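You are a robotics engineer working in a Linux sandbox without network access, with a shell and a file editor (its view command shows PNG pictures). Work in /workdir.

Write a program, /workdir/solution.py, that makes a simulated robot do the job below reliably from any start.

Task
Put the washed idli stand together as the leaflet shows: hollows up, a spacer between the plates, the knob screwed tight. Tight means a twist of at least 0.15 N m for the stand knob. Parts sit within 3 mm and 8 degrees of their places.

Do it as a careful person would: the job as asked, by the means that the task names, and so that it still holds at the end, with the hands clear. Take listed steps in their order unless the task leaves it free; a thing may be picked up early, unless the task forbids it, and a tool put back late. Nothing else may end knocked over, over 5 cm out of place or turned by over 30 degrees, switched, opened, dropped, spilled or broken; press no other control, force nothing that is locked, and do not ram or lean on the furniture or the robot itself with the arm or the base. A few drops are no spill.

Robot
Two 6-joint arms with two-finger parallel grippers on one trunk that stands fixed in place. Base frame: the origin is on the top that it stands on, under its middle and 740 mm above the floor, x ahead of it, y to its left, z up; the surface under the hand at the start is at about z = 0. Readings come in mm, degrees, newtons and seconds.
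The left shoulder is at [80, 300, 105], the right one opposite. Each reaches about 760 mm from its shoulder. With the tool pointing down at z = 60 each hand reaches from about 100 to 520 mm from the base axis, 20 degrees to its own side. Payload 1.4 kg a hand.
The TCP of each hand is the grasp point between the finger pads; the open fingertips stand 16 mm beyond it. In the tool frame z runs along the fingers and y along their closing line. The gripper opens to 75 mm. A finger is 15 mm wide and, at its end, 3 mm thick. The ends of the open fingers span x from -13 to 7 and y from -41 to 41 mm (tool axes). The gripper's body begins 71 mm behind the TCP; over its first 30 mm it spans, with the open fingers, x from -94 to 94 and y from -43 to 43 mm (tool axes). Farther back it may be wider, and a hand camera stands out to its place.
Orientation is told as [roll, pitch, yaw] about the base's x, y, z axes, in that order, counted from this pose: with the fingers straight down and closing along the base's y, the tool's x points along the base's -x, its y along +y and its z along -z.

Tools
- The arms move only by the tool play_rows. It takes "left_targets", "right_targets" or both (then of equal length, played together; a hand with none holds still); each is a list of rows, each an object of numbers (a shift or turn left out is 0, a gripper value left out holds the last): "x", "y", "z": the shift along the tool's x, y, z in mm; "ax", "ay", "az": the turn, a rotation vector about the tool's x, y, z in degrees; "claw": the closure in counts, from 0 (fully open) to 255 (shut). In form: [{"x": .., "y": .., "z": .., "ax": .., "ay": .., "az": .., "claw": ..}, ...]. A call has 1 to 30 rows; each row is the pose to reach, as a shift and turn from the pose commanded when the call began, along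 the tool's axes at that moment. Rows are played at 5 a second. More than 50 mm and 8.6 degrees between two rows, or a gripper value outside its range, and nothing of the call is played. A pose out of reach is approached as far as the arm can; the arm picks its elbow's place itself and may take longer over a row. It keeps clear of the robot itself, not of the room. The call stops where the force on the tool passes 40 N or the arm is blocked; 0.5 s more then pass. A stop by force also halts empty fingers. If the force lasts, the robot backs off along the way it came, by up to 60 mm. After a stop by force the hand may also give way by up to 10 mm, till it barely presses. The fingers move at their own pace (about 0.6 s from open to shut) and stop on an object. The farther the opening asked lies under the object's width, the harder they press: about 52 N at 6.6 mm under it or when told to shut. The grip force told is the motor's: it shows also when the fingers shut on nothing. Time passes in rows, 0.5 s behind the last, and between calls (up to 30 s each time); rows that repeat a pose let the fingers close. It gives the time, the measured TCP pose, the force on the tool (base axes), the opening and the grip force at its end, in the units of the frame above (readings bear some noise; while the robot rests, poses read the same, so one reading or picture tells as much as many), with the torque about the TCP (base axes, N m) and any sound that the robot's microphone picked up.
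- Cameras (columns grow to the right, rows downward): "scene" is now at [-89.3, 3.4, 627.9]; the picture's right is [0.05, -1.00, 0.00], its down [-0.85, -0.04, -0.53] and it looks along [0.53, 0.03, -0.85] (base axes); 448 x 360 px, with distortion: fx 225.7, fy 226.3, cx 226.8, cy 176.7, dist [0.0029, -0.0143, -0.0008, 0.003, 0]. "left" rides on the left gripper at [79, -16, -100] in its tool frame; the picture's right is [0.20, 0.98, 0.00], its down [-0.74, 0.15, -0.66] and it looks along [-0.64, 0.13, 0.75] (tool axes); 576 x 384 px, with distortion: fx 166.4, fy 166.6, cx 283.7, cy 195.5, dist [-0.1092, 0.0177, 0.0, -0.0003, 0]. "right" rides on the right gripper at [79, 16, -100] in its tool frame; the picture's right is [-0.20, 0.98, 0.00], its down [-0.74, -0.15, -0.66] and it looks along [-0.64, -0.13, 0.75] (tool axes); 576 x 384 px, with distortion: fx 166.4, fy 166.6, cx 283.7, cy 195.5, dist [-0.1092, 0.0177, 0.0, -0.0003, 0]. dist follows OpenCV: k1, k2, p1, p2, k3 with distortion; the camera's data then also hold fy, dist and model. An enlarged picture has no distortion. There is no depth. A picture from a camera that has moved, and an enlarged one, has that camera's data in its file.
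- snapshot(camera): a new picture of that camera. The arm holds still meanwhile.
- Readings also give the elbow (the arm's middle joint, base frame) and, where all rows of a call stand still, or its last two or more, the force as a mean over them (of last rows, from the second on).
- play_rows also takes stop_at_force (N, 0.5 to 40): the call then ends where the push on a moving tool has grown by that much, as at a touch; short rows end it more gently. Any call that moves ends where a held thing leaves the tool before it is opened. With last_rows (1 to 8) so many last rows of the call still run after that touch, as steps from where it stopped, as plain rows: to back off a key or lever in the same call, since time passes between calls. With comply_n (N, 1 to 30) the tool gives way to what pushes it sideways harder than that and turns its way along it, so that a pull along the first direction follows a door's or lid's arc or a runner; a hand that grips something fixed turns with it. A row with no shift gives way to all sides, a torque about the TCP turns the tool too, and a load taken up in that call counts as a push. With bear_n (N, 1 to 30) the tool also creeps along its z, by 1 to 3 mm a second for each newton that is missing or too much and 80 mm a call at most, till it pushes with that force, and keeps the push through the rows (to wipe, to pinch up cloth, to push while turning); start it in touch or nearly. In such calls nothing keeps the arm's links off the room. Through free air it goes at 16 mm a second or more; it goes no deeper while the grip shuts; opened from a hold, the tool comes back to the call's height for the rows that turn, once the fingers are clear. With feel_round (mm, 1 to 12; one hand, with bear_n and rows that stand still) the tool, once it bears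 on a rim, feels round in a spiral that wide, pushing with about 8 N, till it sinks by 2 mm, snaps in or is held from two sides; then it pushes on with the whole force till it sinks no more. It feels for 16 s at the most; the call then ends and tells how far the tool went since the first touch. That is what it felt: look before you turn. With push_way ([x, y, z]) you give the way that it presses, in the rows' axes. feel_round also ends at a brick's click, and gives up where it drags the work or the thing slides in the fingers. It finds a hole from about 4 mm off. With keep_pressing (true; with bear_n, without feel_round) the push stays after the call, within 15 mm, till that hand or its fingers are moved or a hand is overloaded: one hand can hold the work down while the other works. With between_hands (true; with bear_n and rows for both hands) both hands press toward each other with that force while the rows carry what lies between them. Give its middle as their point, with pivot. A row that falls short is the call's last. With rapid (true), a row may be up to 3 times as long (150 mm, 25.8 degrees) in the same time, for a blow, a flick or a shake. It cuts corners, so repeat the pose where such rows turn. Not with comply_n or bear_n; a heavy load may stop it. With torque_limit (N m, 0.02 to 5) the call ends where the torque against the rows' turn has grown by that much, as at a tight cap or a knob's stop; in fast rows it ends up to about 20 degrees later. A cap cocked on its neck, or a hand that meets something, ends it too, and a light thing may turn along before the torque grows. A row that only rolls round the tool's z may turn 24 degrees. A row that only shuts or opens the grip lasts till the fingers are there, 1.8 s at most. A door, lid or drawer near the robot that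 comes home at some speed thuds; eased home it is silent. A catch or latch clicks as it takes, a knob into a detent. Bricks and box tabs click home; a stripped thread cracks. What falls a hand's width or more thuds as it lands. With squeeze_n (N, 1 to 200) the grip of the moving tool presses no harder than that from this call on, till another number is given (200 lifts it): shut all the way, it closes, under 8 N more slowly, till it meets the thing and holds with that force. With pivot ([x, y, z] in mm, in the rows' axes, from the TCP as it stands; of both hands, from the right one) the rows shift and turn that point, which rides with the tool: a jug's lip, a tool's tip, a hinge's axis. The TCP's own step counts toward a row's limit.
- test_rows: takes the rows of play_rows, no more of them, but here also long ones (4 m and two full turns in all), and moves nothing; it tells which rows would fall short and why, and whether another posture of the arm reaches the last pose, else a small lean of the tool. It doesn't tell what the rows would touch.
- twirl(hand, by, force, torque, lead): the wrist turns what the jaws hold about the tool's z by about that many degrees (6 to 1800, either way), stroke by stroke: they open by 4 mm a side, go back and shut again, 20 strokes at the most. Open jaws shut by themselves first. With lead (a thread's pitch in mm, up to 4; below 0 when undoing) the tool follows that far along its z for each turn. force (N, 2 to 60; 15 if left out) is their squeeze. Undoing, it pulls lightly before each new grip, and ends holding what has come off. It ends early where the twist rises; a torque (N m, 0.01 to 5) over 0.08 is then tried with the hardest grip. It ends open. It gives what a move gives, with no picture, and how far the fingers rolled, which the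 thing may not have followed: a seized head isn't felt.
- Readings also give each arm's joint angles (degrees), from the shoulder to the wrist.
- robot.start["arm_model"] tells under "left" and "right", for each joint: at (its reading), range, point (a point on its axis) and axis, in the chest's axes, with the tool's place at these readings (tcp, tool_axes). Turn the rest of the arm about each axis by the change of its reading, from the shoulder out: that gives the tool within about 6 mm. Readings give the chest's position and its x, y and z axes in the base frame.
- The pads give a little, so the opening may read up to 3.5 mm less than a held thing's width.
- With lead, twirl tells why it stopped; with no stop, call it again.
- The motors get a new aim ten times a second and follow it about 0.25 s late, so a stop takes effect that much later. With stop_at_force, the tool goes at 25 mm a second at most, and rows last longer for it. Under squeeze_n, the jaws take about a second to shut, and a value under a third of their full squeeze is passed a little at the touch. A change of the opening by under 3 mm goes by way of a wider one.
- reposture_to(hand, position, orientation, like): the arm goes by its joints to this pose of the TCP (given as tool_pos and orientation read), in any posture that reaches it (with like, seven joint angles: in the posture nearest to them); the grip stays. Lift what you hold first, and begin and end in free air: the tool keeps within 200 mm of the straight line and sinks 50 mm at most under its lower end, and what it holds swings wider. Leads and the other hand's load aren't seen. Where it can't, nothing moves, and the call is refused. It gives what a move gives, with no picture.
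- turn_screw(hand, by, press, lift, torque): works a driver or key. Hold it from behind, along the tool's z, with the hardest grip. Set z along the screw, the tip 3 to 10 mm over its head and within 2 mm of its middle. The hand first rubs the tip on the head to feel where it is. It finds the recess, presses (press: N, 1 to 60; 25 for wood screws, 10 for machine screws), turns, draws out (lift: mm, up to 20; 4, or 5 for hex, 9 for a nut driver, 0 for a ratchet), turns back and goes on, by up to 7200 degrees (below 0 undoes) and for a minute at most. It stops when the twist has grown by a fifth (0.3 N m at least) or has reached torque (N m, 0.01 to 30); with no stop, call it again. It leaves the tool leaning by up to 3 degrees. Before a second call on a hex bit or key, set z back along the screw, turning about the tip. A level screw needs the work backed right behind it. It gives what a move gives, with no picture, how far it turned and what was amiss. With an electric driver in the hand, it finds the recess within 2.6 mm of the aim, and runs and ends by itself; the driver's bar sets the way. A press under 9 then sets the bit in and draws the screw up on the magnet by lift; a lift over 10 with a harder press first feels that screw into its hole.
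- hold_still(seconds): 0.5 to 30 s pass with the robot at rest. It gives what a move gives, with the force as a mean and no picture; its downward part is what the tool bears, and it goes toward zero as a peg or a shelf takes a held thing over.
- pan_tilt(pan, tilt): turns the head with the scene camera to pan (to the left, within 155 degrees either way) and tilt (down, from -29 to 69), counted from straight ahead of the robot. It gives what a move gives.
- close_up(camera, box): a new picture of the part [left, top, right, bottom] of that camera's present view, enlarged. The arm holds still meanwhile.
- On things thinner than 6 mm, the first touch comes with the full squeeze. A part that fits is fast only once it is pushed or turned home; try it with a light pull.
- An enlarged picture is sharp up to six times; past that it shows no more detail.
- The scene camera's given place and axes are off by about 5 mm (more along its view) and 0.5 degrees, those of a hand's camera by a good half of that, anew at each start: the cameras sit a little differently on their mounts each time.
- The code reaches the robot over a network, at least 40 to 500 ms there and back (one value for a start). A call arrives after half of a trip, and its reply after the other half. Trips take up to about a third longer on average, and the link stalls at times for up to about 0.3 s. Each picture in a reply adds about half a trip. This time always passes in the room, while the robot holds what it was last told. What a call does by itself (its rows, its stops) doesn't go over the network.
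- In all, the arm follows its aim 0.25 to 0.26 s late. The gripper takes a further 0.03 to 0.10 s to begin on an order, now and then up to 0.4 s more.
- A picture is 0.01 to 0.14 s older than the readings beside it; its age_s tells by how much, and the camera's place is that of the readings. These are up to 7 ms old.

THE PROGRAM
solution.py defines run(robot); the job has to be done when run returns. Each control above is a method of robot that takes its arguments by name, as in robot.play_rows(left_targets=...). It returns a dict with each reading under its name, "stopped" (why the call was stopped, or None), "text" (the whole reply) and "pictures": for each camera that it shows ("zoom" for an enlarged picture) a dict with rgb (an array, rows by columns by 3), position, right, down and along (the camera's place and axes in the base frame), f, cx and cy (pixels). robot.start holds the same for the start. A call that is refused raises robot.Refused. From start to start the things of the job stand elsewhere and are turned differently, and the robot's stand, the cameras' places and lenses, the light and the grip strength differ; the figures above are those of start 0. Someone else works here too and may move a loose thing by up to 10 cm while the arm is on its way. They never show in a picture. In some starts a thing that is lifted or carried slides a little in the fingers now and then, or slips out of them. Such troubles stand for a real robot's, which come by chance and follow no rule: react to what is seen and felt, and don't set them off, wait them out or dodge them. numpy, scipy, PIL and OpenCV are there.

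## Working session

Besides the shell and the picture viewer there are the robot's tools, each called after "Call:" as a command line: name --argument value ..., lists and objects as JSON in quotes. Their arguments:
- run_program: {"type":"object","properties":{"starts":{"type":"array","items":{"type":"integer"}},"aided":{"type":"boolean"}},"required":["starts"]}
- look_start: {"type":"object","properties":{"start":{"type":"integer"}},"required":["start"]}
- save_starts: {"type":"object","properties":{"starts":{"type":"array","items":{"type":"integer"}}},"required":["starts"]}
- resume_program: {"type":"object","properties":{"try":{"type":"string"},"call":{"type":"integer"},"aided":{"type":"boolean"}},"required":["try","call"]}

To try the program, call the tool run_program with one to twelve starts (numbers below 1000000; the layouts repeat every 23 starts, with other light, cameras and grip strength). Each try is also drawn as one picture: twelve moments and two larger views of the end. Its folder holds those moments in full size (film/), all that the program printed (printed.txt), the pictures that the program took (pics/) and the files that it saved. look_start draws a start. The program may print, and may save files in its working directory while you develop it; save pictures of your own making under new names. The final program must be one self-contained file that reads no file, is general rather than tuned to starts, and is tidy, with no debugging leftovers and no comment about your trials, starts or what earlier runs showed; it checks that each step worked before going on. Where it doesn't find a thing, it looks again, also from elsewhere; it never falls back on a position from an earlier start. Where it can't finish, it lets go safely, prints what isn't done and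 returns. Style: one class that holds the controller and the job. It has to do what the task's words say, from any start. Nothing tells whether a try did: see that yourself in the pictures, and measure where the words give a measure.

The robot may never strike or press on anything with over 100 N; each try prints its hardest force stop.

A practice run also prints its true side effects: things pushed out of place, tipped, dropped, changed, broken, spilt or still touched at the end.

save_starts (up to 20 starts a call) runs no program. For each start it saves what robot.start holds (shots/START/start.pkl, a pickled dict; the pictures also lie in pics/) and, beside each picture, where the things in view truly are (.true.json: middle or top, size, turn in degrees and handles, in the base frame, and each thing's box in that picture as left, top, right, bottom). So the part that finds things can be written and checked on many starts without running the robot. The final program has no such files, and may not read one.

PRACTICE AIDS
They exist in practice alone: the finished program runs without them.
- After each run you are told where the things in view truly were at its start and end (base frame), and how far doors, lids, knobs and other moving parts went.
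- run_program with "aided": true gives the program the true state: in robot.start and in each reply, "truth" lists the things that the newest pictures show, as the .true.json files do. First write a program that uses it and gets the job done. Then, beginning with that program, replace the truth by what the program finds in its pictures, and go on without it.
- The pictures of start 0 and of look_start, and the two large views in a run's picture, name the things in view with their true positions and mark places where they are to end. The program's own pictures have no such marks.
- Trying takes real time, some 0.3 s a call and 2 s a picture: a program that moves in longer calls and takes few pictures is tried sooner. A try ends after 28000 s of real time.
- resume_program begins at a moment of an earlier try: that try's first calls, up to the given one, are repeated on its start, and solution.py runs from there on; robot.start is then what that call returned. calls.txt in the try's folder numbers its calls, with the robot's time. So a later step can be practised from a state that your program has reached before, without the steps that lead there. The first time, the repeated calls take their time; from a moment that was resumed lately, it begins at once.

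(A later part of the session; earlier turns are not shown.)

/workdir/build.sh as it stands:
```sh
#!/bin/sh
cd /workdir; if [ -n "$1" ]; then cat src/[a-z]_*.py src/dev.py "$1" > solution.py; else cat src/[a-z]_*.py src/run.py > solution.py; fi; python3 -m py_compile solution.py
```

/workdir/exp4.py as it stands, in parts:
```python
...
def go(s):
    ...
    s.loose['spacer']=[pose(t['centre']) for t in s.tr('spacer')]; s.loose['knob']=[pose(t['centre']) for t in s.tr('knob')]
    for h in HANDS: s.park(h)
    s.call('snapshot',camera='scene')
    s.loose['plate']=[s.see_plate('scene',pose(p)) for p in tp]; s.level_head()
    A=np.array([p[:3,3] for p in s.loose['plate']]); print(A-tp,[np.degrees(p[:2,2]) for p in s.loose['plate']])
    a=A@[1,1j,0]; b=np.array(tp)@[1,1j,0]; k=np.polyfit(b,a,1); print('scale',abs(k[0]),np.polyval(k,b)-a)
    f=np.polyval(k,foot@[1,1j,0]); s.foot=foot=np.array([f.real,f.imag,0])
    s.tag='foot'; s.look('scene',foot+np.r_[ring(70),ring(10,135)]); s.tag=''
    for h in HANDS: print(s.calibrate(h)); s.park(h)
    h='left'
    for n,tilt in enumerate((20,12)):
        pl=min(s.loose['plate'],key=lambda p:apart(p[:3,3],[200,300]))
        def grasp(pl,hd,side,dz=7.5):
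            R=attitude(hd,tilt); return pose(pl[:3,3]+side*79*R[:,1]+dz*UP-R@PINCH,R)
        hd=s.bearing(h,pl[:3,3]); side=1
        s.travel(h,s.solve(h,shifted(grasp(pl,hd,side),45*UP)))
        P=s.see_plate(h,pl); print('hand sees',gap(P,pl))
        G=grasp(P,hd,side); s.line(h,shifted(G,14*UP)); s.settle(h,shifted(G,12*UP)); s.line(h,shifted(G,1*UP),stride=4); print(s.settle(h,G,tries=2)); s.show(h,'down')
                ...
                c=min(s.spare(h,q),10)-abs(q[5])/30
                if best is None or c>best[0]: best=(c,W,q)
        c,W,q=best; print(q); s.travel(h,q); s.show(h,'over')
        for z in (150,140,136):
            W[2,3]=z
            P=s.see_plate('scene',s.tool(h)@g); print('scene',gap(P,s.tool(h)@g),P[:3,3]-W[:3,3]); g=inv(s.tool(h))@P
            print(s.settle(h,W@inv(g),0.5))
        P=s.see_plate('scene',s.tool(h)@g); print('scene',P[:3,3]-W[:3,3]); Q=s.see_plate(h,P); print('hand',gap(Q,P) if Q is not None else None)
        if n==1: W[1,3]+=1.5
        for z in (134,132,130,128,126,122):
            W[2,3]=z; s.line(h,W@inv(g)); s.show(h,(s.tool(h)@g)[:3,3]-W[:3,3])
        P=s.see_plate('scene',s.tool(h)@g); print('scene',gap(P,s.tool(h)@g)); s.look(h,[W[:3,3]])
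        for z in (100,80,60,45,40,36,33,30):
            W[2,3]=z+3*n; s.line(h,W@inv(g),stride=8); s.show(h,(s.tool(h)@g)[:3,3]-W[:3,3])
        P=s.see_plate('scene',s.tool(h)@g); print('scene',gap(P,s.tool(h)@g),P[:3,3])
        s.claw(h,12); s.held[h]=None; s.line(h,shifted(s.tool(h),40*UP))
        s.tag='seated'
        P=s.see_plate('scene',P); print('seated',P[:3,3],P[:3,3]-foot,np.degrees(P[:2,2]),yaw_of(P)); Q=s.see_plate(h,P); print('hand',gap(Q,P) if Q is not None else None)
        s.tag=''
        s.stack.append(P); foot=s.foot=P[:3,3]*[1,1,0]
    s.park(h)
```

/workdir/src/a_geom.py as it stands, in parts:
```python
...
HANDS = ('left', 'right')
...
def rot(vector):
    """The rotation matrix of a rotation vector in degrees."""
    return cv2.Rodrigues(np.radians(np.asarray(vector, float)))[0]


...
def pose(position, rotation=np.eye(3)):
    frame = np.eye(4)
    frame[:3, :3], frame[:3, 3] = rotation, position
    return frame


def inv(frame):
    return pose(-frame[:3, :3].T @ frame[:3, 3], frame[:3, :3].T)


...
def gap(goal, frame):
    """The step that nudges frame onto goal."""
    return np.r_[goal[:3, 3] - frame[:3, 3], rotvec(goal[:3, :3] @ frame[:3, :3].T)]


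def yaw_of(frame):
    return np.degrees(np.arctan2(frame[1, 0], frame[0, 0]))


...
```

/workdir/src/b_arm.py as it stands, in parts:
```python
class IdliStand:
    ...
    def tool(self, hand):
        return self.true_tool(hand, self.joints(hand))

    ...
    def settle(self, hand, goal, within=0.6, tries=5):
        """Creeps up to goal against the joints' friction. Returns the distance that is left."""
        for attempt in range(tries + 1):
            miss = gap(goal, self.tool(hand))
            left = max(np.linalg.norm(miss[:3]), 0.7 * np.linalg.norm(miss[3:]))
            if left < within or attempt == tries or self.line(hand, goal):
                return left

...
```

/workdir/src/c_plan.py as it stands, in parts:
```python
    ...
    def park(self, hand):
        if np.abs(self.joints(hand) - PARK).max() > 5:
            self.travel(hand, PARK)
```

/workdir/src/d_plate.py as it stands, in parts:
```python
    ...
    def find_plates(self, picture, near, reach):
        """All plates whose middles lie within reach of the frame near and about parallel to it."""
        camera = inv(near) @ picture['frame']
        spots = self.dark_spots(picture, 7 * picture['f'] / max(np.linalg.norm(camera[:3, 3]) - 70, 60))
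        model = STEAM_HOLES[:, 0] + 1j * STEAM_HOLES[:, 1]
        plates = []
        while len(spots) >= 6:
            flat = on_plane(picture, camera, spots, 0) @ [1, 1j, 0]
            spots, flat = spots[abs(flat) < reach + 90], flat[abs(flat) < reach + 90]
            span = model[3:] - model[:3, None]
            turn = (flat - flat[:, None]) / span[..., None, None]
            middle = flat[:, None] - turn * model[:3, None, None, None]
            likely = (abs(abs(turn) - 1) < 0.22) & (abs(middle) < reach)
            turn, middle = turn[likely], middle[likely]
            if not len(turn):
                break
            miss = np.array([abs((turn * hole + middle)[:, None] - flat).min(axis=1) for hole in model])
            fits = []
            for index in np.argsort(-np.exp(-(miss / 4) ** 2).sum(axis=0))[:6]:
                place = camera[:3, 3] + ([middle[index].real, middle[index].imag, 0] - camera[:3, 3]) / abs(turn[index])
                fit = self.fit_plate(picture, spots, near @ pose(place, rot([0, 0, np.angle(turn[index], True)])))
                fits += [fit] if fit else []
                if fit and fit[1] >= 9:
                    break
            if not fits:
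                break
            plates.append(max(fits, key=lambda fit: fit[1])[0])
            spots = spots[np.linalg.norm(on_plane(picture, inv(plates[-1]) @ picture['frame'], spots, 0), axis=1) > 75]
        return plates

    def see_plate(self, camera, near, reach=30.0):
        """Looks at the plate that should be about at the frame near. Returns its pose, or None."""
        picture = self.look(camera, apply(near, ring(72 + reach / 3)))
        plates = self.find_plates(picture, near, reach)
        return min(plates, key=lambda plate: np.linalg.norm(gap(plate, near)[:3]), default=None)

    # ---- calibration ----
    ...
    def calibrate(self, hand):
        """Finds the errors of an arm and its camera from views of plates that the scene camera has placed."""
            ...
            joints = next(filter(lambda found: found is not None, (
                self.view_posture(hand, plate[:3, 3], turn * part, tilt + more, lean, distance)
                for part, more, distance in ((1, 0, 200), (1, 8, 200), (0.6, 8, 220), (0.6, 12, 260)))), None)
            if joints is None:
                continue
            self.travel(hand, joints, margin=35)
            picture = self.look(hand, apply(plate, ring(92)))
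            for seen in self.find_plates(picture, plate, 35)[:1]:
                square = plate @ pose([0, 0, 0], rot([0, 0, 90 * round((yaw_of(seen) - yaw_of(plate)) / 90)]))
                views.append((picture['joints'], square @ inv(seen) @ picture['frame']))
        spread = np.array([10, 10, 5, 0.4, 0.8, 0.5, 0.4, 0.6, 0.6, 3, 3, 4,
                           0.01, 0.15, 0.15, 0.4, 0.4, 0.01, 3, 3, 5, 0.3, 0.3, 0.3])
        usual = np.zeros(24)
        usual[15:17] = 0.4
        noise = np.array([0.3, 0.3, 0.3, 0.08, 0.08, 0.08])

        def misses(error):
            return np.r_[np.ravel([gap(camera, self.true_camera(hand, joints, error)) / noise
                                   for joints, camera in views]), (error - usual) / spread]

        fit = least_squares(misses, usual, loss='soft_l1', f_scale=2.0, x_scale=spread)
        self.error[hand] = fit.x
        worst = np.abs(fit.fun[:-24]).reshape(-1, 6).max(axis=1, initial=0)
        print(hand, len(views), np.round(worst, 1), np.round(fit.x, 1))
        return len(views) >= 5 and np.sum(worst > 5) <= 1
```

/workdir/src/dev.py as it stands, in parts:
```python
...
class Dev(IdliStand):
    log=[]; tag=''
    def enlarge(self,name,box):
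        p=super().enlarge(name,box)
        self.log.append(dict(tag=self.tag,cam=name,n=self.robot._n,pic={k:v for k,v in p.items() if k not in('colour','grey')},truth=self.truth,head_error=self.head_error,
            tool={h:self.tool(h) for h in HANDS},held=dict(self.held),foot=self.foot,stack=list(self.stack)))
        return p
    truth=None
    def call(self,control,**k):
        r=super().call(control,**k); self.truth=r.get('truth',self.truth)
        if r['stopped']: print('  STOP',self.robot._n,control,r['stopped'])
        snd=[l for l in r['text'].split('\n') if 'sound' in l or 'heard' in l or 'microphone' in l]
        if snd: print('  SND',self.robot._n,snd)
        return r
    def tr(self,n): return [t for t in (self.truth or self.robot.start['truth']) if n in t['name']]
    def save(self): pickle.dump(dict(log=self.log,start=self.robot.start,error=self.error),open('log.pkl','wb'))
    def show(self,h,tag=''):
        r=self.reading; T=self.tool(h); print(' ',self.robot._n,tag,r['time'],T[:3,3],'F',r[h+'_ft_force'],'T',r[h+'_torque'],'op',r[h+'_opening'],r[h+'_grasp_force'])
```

```bash
cd /workdir && ls runs runs/008_start1 runs/008_start1/pics | head -80; cat runs/008_start1/printed.txt | head -80; cat shots/1/pics/*scene*.true.json | head -c 3000; ls shots/1 shots/1/pics
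```

```text
runs:
002_start1
004_start0
005_start0
006_start0
006_start1
006_start2
007_start21
008_start1

runs/008_start1:
calls.txt
film
film.png
log.pkl
pics
printed.txt
solution.py

runs/008_start1/pics:
000_left.json
000_left.png
000_right.json
000_right.png
000_scene.json
000_scene.png
004_scene.json
004_scene.png
005_zoom.json
005_zoom.png
006_zoom.json
006_zoom.png
007_zoom.json
007_zoom.png
008_zoom.json
008_zoom.png
009_zoom.json
009_zoom.png
013_zoom.json
013_zoom.png
015_zoom.json
015_zoom.png
017_zoom.json
017_zoom.png
020_zoom.json
020_zoom.png
023_zoom.json
023_zoom.png
025_zoom.json
025_zoom.png
027_zoom.json
027_zoom.png
030_zoom.json
030_zoom.png
033_zoom.json
033_zoom.png
036_zoom.json
036_zoom.png
042_zoom.json
042_zoom.png
044_zoom.json
044_zoom.png
047_zoom.json
047_zoom.png
049_zoom.json
049_zoom.png
052_zoom.json
052_zoom.png
054_zoom.json
054_zoom.png
057_zoom.json
057_zoom.png
060_zoom.json
060_zoom.png
063_zoom.json
063_zoom.png
067_zoom.json
067_zoom.png
078_zoom.json
078_zoom.png
[[-6.86  1.89  1.41]
 [-8.53  1.66  1.75]
 [-6.83  1.28  1.81]
 [-9.24  1.64  1.71]] [array([ 0.05, -0.06]), array([0.01, 0.02]), array([-0.04, -0.04]), array([0.01, 0.03])]
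scale 0.9998266977642655 [-0.18-0.11j -0.15+0.31j  0.12-0.02j  0.2 -0.18j]
left 9 [2.3 1.4 2.5 2.  1.9 2.5 3.1 3.7 2.1] [ 0.6 -0.4 -2.4 -0.2 -0.2 -0.3  0.2 -0.1  0.1  2.1  1.7 -0.8  0.   0.  -0.1  0.5  0.   0.  -1.3 -0.5  0.3 -0.   0.5  0. ]
True
right 8 [0.6 3.7 2.4 2.4 2.  1.4 1.2 0.9] [ 2.7  2.7 -2.5 -0.1 -0.3  0.3  0.2 -0.2 -0.1  3.   1.1 -0.4 -0.   0.1 -0.   0.7  0.3  0.   0.8  1.2 -6.2  0.   0.  -0. ]
True
hand sees [  -0.11   -0.39   -0.01   -0.15   -0.06 -179.92]
2.434377315489328
  62 down 103.0 [307.49 292.42  33.38] F [-1.1, 0.4, 0.4] T [0.03, 0.0, 0.02] op 15.9 0.1
before [-0.14  0.34 -0.12  0.14  0.06 89.98]
  64 shut 104.5 [307.69 292.22  33.67] F [-0.3, 0.3, -0.2] T [0.05, -0.04, 0.01] op 3.2 50.3
shut [ -1.97   2.27  -0.01   0.07  -0.11 -91.73]
  66 lift 106.3 [306.95 292.47  79.88] F [-0.8, -0.7, -2.5] T [0.1, -0.1, 0.01] op 3.2 49.6
lifted [ -1.75   2.45  -0.48  -1.19   0.22 -91.7 ] [ 0.77 -0.27]
[47.21 32.47 51.33 74.74 87.89 -0.12]
  68 over 110.5 [354.03 -21.39 174.88] F [-3.3, 4.3, -4.8] T [0.01, -0.08, -0.07] op 3.2 50.7
scene [  -0.26    0.41   -0.66    2.13    2.76 -179.91] [-0.23  3.66  6.07]
157.8347896294023
scene [ 0.19 -0.12 -0.11 -0.02 -0.03 -0.01] [-0.03  3.55 15.96]
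158.5614105866256
scene [ -0.1    0.02   0.11   0.99   1.51 -89.99] [-0.13  3.57 20.06]
115.16926768928138
scene [-0.13  3.57 20.06]
hand [  0.05  -0.79   1.61  -2.19  -2.52 179.93]
  73 [-0.13  3.57 22.06] 110.5 [354.03 -21.39 174.88] F [-3.3, 4.3, -4.8] T [0.01, -0.08, -0.07] op 3.2 50.7
  73 [-0.13  3.57 24.06] 110.5 [354.03 -21.39 174.88] F [-3.3, 4.3, -4.8] T [0.01, -0.08, -0.07] op 3.2 50.7
  73 [-0.13  3.57 26.06] 110.5 [354.03 -21.39 174.88] F [-3.3, 4.3, -4.8] T [0.01, -0.08, -0.07] op 3.2 50.7
  73 [-0.13  3.57 28.06] 110.5 [354.03 -21.39 174.88] F [-3.3, 4.3, -4.8] T [0.01, -0.08, -0.07] op 3.2 50.7
  73 [-0.13  3.57 30.06] 110.5 [354.03 -21.39 174.88] F [-3.3, 4.3, -4.8] T [0.01, -0.08, -0.07] op 3.2 50.7
  73 [-0.13  3.57 34.06] 110.5 [354.03 -21.39 174.88] F [-3.3, 4.3, -4.8] T [0.01, -0.08, -0.07] op 3.2 50.7
scene [   0.02   -0.02   -0.06    1.96    3.   -179.96]
  75 [-0.13  3.57 56.06] 110.5 [354.03 -21.39 174.88] F [-3.3, 4.3, -4.8] T [0.01, -0.08, -0.07] op 3.2 50.7
  75 [-0.13  3.57 76.06] 110.5 [354.03 -21.39 174.88] F [-3.3, 4.3, -4.8] T [0.01, -0.08, -0.07] op 3.2 50.7
  75 [-0.13  3.57 96.06] 110.5 [354.03 -21.39 174.88] F [-3.3, 4.3, -4.8] T [0.01, -0.08, -0.07] op 3.2 50.7
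  75 [ -0.13   3.57 111.06] 110.5 [354.03 -21.39 174.88] F [-3.3, 4.3, -4.8] T [0.01, -0.08, -0.07] op 3.2 50.7
  75 [ -0.13   3.57 116.06] 110.5 [354.03 -21.39 174.88] F [-3.3, 4.3, -4.8] T [0.01, -0.08, -0.07] op 3.2 50.7
  75 [ -0.13   3.57 120.06] 110.5 [354.03 -21.39 174.88] F [-3.3, 4.3, -4.8] T [0.01, -0.08, -0.07] op 3.2 50.7
  75 [ -0.13   3.57 123.06] 110.5 [354.03 -21.39 174.88] F [-3.3, 4.3, -4.8] T [0.01, -0.08, -0.07] op 3.2 50.7
  75 [ -0.13   3.57 126.06] 110.5 [354.03 -21.39 174.88] F [-3.3, 4.3, -4.8] T [0.01, -0.08, -0.07] op 3.2 50.7
scene [-0.06 -0.01  0.02 -0.96 -1.49 89.98] [295.83 -72.65 156.08]
Traceback (most recent call last):
  File "solution.py", line 564, in run
    try: go(s)
         ~~^^^
  File "solution.py", line 614, in go
    P=s.see_plate('scene',P); print('seated',P[:3,3],P[:3,3]-foot,np.degrees(P[:2,2]),yaw_of(P)); Q=s.see_plate(h,P); print('hand',gap(Q,P) if Q is not None else None)
                                             ~^^^^^^
TypeError: 'NoneType' object is not subscriptable
{"time_s": 0.0, "things": [{"name": "idli stand foot", "centre": [304.0, -78.0, 65.0], "size": [120.0, 120.0, 131.0], "yaw": -155.0, "tilt": 0, "foot_top_z": [0.0, 131.0], "box": [222, 145, 258, 187]}, {"name": "idli plate", "centre": [290.0, 215.0, 16.0], "size": [160.0, 160.0, 24.0], "yaw": -90.0, "tilt": 0, "foot_top_z": [4.0, 28.0], "box": [119, 155, 173, 201]}, {"name": "idli plate", "centre": [260.0, -300.0, 16.0], "size": [160.0, 160.0, 24.0], "yaw": -67.0, "tilt": 0, "foot_top_z": [4.0, 28.0], "box": [287, 155, 340, 200]}, {"name": "spacer sleeve", "centre": [207.0, -486.0, 16.0], "size": [18.0, 18.0, 24.0], "yaw": -87.0, "tilt": 0, "foot_top_z": [4.0, 28.0], "box": [372, 185, 383, 193]}, {"name": "idli plate", "centre": [450.0, 325.0, 16.0],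 "size": [160.0, 160.0, 24.0], "yaw": -50.0, "tilt": 0, "foot_top_z": [4.0, 28.0], "box": [95, 121, 144, 158]}, {"name": "spacer sleeve", "centre": [251.0, 89.0, 12.0], "size": [18.0, 18.0, 24.0], "yaw": -159.0, "tilt": 0, "foot_top_z": [0.0, 24.0], "box": [184, 183, 191, 192]}, {"name": "idli plate", "centre": [426.0, -402.0, 16.0], "size": [160.0, 160.0, 24.0], "yaw": -27.0, "tilt": 0, "foot_top_z": [4.0, 28.0], "box": [305, 117, 348, 153]}, {"name": "stand knob", "centre": [442.0, -256.0, 24.0], "size": [34.0, 34.0, 39.0], "yaw": -87.0, "tilt": 0, "foot_top_z": [4.0, 43.0], "box": [282, 126, 293, 138]}, {"name": "green tray", "centre": [370.0, 270.0, 6.0], "size": [290.0, 340.0, 11.0], "yaw": -90.0, "tilt": 0, "foot_top_z": [0.0, 11.0], "box": [82, 120, 180, 209]}, {"name": "light green tray", "centre": [343.0, -351.0, 6.0], "size": [290.0, 340.0, 11.0], "yaw": -87.0, "tilt": 0, "foot_top_z": [0.0, 11.0], "box": [268, 117, 383, 207]}, {"name": "leaflet", "centre": [651.0, -71.0, 133.0], "size": [420.0, 193.0, 265.0], "yaw": -89.0, "tilt": 0, "foot_top_z": [0.0, 265.0], "box": [163, 18, 296, 119]}]}shots/1:
pics
start.pkl

shots/1/pics:
000_left.json
000_left.png
000_left.true.json
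000_right.json
000_right.png
000_right.true.json
000_scene.json
000_scene.png
000_scene.true.json
```

View /workdir/runs/008_start1/film.png

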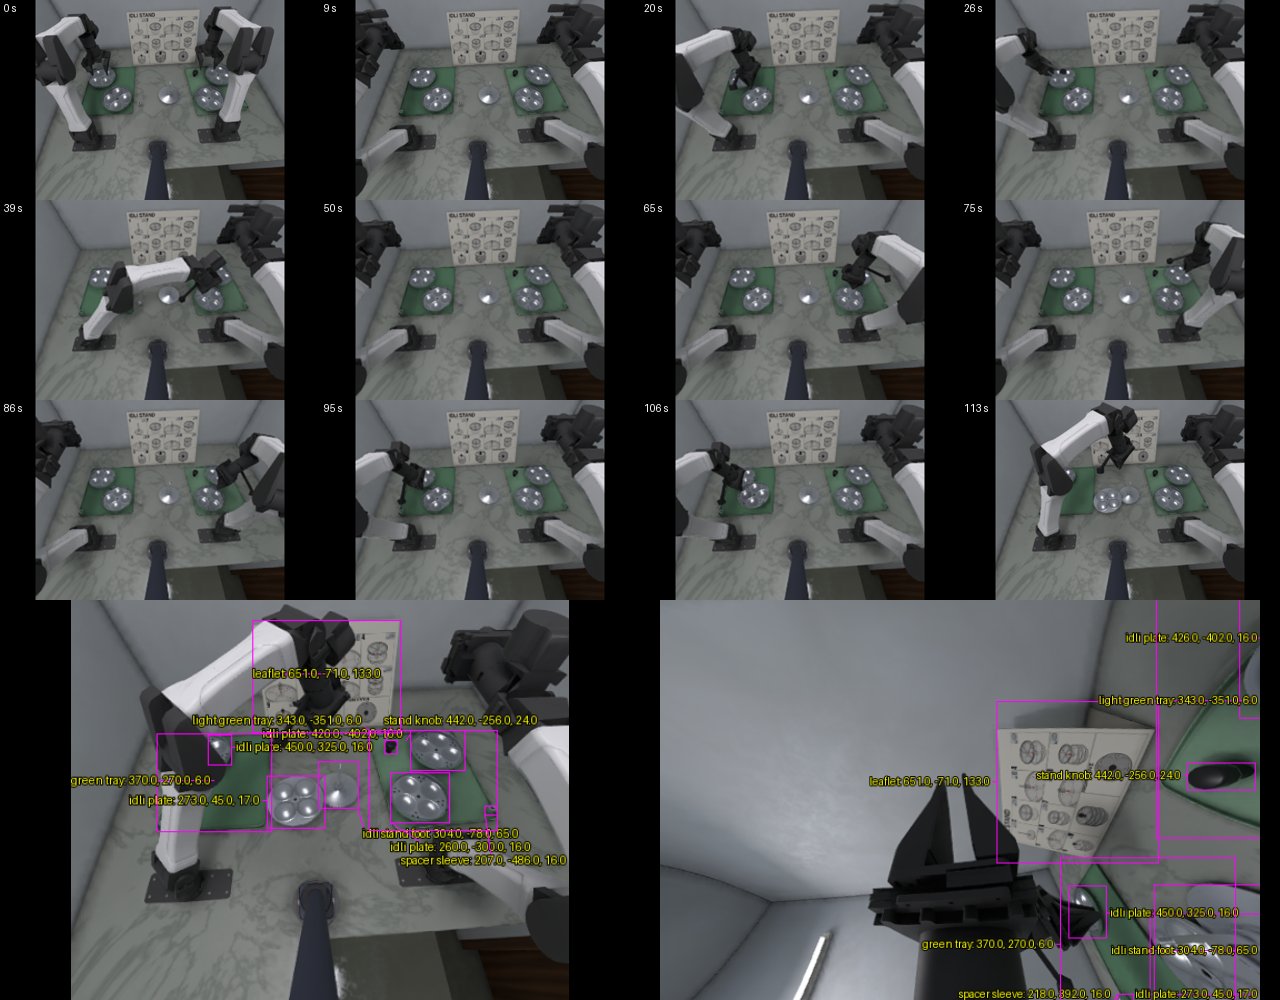

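```bash
cd /workdir && cat mont.py && python3 mont.py v/m.png 2 1.6 runs/008_start1/pics/004_scene.png runs/008_start1/pics/009_zoom.png
```

```text
import sys,glob
from PIL import Image,ImageDraw
out,cols,sc=sys.argv[1],int(sys.argv[2]),float(sys.argv[3]); fs=sys.argv[4:]
w,h=int(576*sc),int(384*sc)
M=Image.new('RGB',(w*cols,h*((len(fs)+cols-1)//cols)))
for i,f in enumerate(fs):
    im=Image.open(f).convert('RGB'); k=min(w/im.width,h/im.height); im=im.resize((int(im.width*k),int(im.height*k)),Image.LANCZOS)
    ImageDraw.Draw(im).text((2,2),f.split('/')[-1][:-4],fill=(255,255,0))
    M.paste(im,(w*(i%cols),h*(i//cols)))
M.save(out)
```

View /workdir/v/m.png

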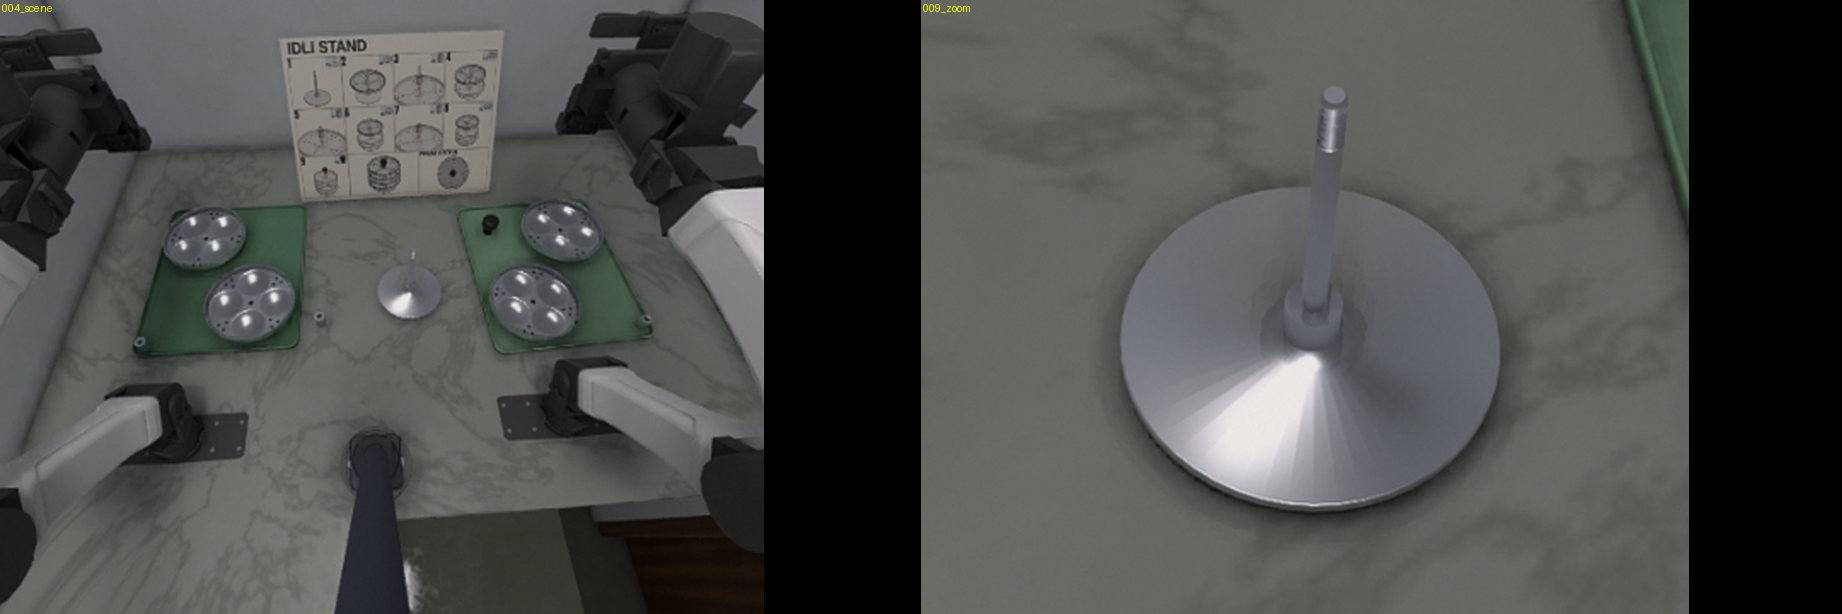

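```bash
cd /workdir && sed -n 54,72p runs/008_start1/calls.txt | cut -c1-330; cat exp3.py | head -60
```

```text
54 97.1 s play_rows
55 97.9 s play_rows
56 98.7 s play_rows
57 99.4 s play_rows
58 100.2 s play_rows
59 101.4 s play_rows
60 102.2 s play_rows
61 103.0 s play_rows
62 103.0 s close_up
63 104.5 s play_rows
64 104.5 s close_up
65 106.3 s play_rows
66 106.3 s close_up
67 110.5 s play_rows
68 110.6 s close_up
69 110.7 s close_up
70 110.9 s close_up
71 111.1 s close_up
72 111.2 s close_up
import pickle
class X(IdliStand):
    def enlarge(self,name,box):
        p=super().enlarge(name,box)
        self.log.append(dict(tag=self.tag,cam=name,pic={k:v for k,v in p.items() if k not in('colour','grey')},read={k:v for k,v in self.reading.items() if k!='pictures'}))
        return p
    def go(self,h,q):
        return self.play(h,self.sweep(h,[self.joints(h),q]))
def run(robot):
    s=X(robot); s.log=[]
    tr=lambda n:[np.array(t['centre'],float) for t in robot.start['truth'] if n in t['name']]
    for h in HANDS: print(s.go(h,PARK), s.joints(h))
    s.tag='park'; s.call('snapshot',camera='scene')
    foot=tr('foot')[0]*[1,1,0]; knob=tr('knob')[0]; pl=tr('plate')[0]; sp=tr('spacer')[0]
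    def view(h,tgt,dist,z,tilt,dh=0):
        hd=s.bearing(h,tgt)+dh; R=attitude(hd,tilt); c=np.r_[tgt[:2]-dist*np.array([np.cos(np.radians(hd)),np.sin(np.radians(hd))]),z]
        T=pose(c-R@s.mount[h][:3,3],R); q=s.solve(h,T); print(T[:3,3],q)
        if q is not None: s.go(h,q); s.call('hold_still',seconds=0.5)
        return q is not None
    h='left'
    s.tag='foot'; s.look('scene',foot+np.r_[ring(70),ring(10,135)])
    if view(h,foot,175,175,25):
        s.look(h,foot+np.r_[ring(70),ring(10,135)]); s.look(h,foot+[[0,0,120]]); s.look(h,foot+[[0,0,20]]); s.look(h,foot+ring(70))
    if view(h,foot,170,110,35):
        s.look(h,foot+np.r_[ring(70),ring(10,135)]); s.look(h,foot+[[0,0,120]]); s.look(h,foot+[[0,0,20]]); s.look(h,foot+ring(70))
    s.go(h,PARK)
    s.tag='grip'
    s.go('right',s.solve('right',pose([300,-130,200],attitude(90,45))))
    for hd in (0,-90):
        s.go('left',s.solve('left',pose([260,130,140],attitude(hd,0))))
        s.look('right',np.array([[260,130,110],[260,130,330],[160,130,220],[360,130,220]]))
    s.go('left',PARK); s.go('right',PARK)
    s.tag='knob'
    if view('right',knob,170,100,30): s.look('right',[knob])
    s.go('right',PARK)
    s.tag='plate'
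    if view('left',pl,130,110,25): s.look('left',[pl]); s.look('left',pl+ring(90))
    s.go('left',PARK)
    s.tag='fing'
    for o in (75,40,18,0):
        print(o,s.claw('left',o)); s.look('left',apply(s.tool('left'),[[0,-50,20],[0,50,20],[0,0,-40]]))
    pickle.dump(dict(log=s.log,start=robot.start),open('log.pkl','wb'))
```

```bash
cd /workdir && python3 - <<'E'
import re
s=open('src/d_plate.py').read()
s=s.replace("""        plates = self.find_plates(picture, near, reach)
        return min(plates, key=lambda plate: np.linalg.norm(gap(plate, near)[:3]), default=None)
""","""        plates = self.find_plates(picture, near, reach)
        return min(plates, key=lambda plate: np.linalg.norm(gap(plate, near)[:3]), default=None)
""")
s=s.replace("""            plates.append(max(fits, key=lambda fit: fit[1])[0])
""","""            plate = max(fits, key=lambda fit: fit[1])[0]
            plates.append(plate @ pose([0, 0, 0], rot([0, 0, -90 * round(yaw_of(inv(near) @ plate) / 90)])))
""")
s=s.replace("""                square = plate @ pose([0, 0, 0], rot([0, 0, 90 * round((yaw_of(seen) - yaw_of(plate)) / 90)]))
                views.append((picture['joints'], square @ inv(seen) @ picture['frame']))
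""","""                views.append((picture['joints'], plate @ inv(seen) @ picture['frame']))
""")
s=s.replace("""        print(hand, len(views), np.round(worst, 1), np.round(fit.x, 1))\n""","")
open('src/d_plate.py','w').write(s)
s=open('src/dev.py').read()
s=s.replace("""        r=super().call(control,**k); self.truth=r.get('truth',self.truth)
""","""        r=super().call(control,**k); self.truth=r.get('truth',self.truth)
        self.calls.append((self.robot._n,control,k,{a:b for a,b in r.items() if a not in('pictures','truth')}))
""").replace("log=[]; tag=''","log=[]; calls=[]; tag=''").replace("error=self.error)","error=self.error,calls=self.calls)")
open('src/dev.py','w').write(s)
s=open('exp4.py').read()
s=s.replace("for h in HANDS: print(s.calibrate(h)); s.park(h)\n    h='left'","h='left'; print(s.calibrate(h))")
s=s.replace("side*79*R","side*78*R")
s=s.replace("if n==1: W[1,3]+=1.5","if n==1: W[1,3]+=2; s.settle(h,W@inv(g))")
s=s.replace("W[2,3]=z+3*n;","W[2,3]=z+14*n;")
s=s.replace("s.show(h,(s.tool(h)@g)[:3,3]-W[:3,3])\n        P=s.see_plate('scene',s.tool(h)@g); print('scene',gap(P,s.tool(h)@g)); s.look","s.show(h,(s.tool(h)@g)[:3,3]-W[:3,3]); P=s.see_plate('scene',s.tool(h)@g); print('    ',gap(P,W))\n        s.look")
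open('exp4.py','w').write(s)
E
./build.sh exp4.py
```

```text
(no output)
```

Call:
run_program --starts '[1]' --aided true

```text
start 1: the program ran to its end; ended at 144 s after 154 calls; force stops 0; side effects: none; picture: runs/009_start1/film.png
truly, at the start (base frame, mm): idli stand foot middle [304.0, -78.0, 65.0], turned -155.0 degrees; idli plate middle [290.0, 215.0, 16.0], turned -90.0 degrees; idli plate middle [260.0, -300.0, 16.0], turned -67.0 degrees; spacer sleeve middle [207.0, -486.0, 16.0], turned -87.0 degrees; idli plate middle [450.0, 325.0, 16.0], turned -50.0 degrees; spacer sleeve middle [251.0, 89.0, 12.0], turned -159.0 degrees; idli plate middle [426.0, -402.0, 16.0], turned -27.0 degrees; stand knob middle [442.0, -256.0, 24.0], turned -87.0 degrees; green tray middle [370.0, 270.0, 6.0], turned -90.0 degrees; light green tray middle [343.0, -351.0, 6.0], turned -87.0 degrees; leaflet middle [651.0, -71.0, 133.0], turned -89.0 degrees
truly, at the end (base frame, mm): idli stand foot middle [304.0, -76.0, 65.0], turned -155.0 degrees; idli plate middle [304.0, -76.0, 31.0], turned -119.0 degrees; spacer sleeve middle [218.0, 392.0, 16.0], turned 44.0 degrees; idli plate middle [260.0, -300.0, 16.0], turned -67.0 degrees; spacer sleeve middle [207.0, -486.0, 16.0], turned -87.0 degrees; idli plate middle [304.0, -76.0, 45.0], turned -70.0 degrees; spacer sleeve middle [251.0, 89.0, 12.0], turned -159.0 degrees; idli plate middle [426.0, -402.0, 16.0], turned -27.0 degrees; stand knob middle [442.0, -256.0, 24.0], turned -87.0 degrees; light green tray middle [343.0, -351.0, 6.0], turned -87.0 degrees; green tray middle [370.0, 270.0, 6.0], turned -90.0 degrees
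6, -1.9] T [0.06, -0.07, -0.03] op 1.9 50.1
lifted [-2.28  0.95 -1.19  0.57  0.09 -1.98] [ 1.18 -0.53]
[48.17 29.55 54.69 83.68 94.56 35.11]
  107 over 110.1 [315.08   0.22 177.88] F [2.6, -2.2, 0.9] T [0.08, 0.02, -0.05] op 1.9 49.9
scene [-0.07  0.59 -1.58  0.39  0.03 -0.  ] [-0.82  1.63  8.36]
1.2124247358965152
scene [-1.02 -0.89 -0.32  0.16 -0.2  -0.11] [-0.83 -0.46 11.  ]
1.4221359858111091
scene [-0.03  0.05  0.05  0.    0.01 -0.06] [ 0.8  -0.11  5.55]
0.4096159481486788
scene [ 0.35  0.45 -0.33]
hand [ 0.43 -0.72  1.67 -0.25  0.02  0.  ]
  129 [-0.01  0.12  0.85] 124.1 [316.65   2.01 153.16] F [2.9, -3.0, 0.5] T [0.13, 0.03, 0.01] op 1.9 50.0
     [-0.12  0.16  0.86  0.05 -0.07  0.14]
  131 [ 0.43 -0.2   0.35] 125.0 [317.06   1.7  150.65] F [1.6, -1.6, 2.8] T [0.05, 0.03, 0.03] op 1.9 49.8
     [ 0.07 -0.19  1.09 -0.42 -0.03  0.08]
  133 [-0.68 -0.52  2.33] 125.9 [316.17   1.31 150.64] F [1.9, -2.7, 0.8] T [0.09, 0.02, 0.03] op 1.9 50.4
     [-0.01 -0.14  3.04 -0.58 -0.06  0.08]
  135 [ 0.4  -1.93  1.68] 126.9 [317.26   0.14 146.96] F [2.8, -3.3, 0.3] T [0.14, -0.03, 0.01] op 1.9 49.8
     [ 0.19 -1.81  2.44 -1.36  0.26 -0.17]
  137 [-0.49 -1.75  1.52] 127.8 [316.51   0.17 145.3 ] F [2.1, -3.7, 0.0] T [0.08, 0.0, 0.02] op 1.9 50.3
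     [-0.34 -1.68  3.08 -1.1   0.27 -0.09]
  139 [ 0.21 -1.16 -0.46] 128.8 [317.12   0.73 139.56] F [-2.1, 0.3, -2.3] T [0.11, -0.03, 0.05] op 1.9 50.3
     [-0.43 -1.67  0.89 -0.74  0.35  0.  ]
  142 [ 0.54 -1.41 -2.62] 129.9 [317.47   0.48 129.37] F [2.4, -5.4, 1.0] T [0.13, 0.02, 0.04] op 1.9 49.8
  143 [ 0.54 -1.52  0.95] 131.2 [317.37   0.42 112.84] F [1.2, -2.4, 0.4] T [0.06, 0.0, -0.01] op 1.9 49.2
  144 [ 0.53 -1.16  2.32] 132.3 [317.2    0.85  94.11] F [0.9, -1.1, 0.1] T [0.08, 0.02, 0.0] op 1.9 50.4
  145 [ 0.42 -0.98  2.73] 133.5 [316.97   1.1   79.39] F [1.3, -2.7, 0.0] T [0.01, 0.01, 0.05] op 1.9 50.3
  146 [ 0.1  -0.35  2.02] 134.3 [316.92   1.56  74.07] F [0.5, -0.8, -0.2] T [0.02, 0.02, 0.06] op 1.9 50.0
  147 [-0.14  0.12 -1.38] 135.1 [316.66   1.95  67.01] F [-0.8, -0.8, -1.4] T [0.05, 0.02, 0.05] op 1.9 50.4
  148 [0.16 0.01 0.71] 135.9 [316.98   1.83  66.11] F [0.7, -2.8, -0.6] T [0.05, -0.02, 0.05] op 1.9 50.0
  149 [0.14 0.06 0.5 ] 136.7 [317.2    1.9   62.56] F [1.6, -3.7, 0.8] T [0.02, 0.0, 0.03] op 1.9 49.9
scene [-0.55 -0.33  1.41 -0.75  0.25  0.12] [295.86 -73.51  45.91]
seated [296.15 -74.11  46.22] [-0.12  1.13 46.22] [ 0.1  -0.02] 20.249496732395784
hand [ 1.59  0.44  0.71 -0.09 -0.2   0.16]
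```

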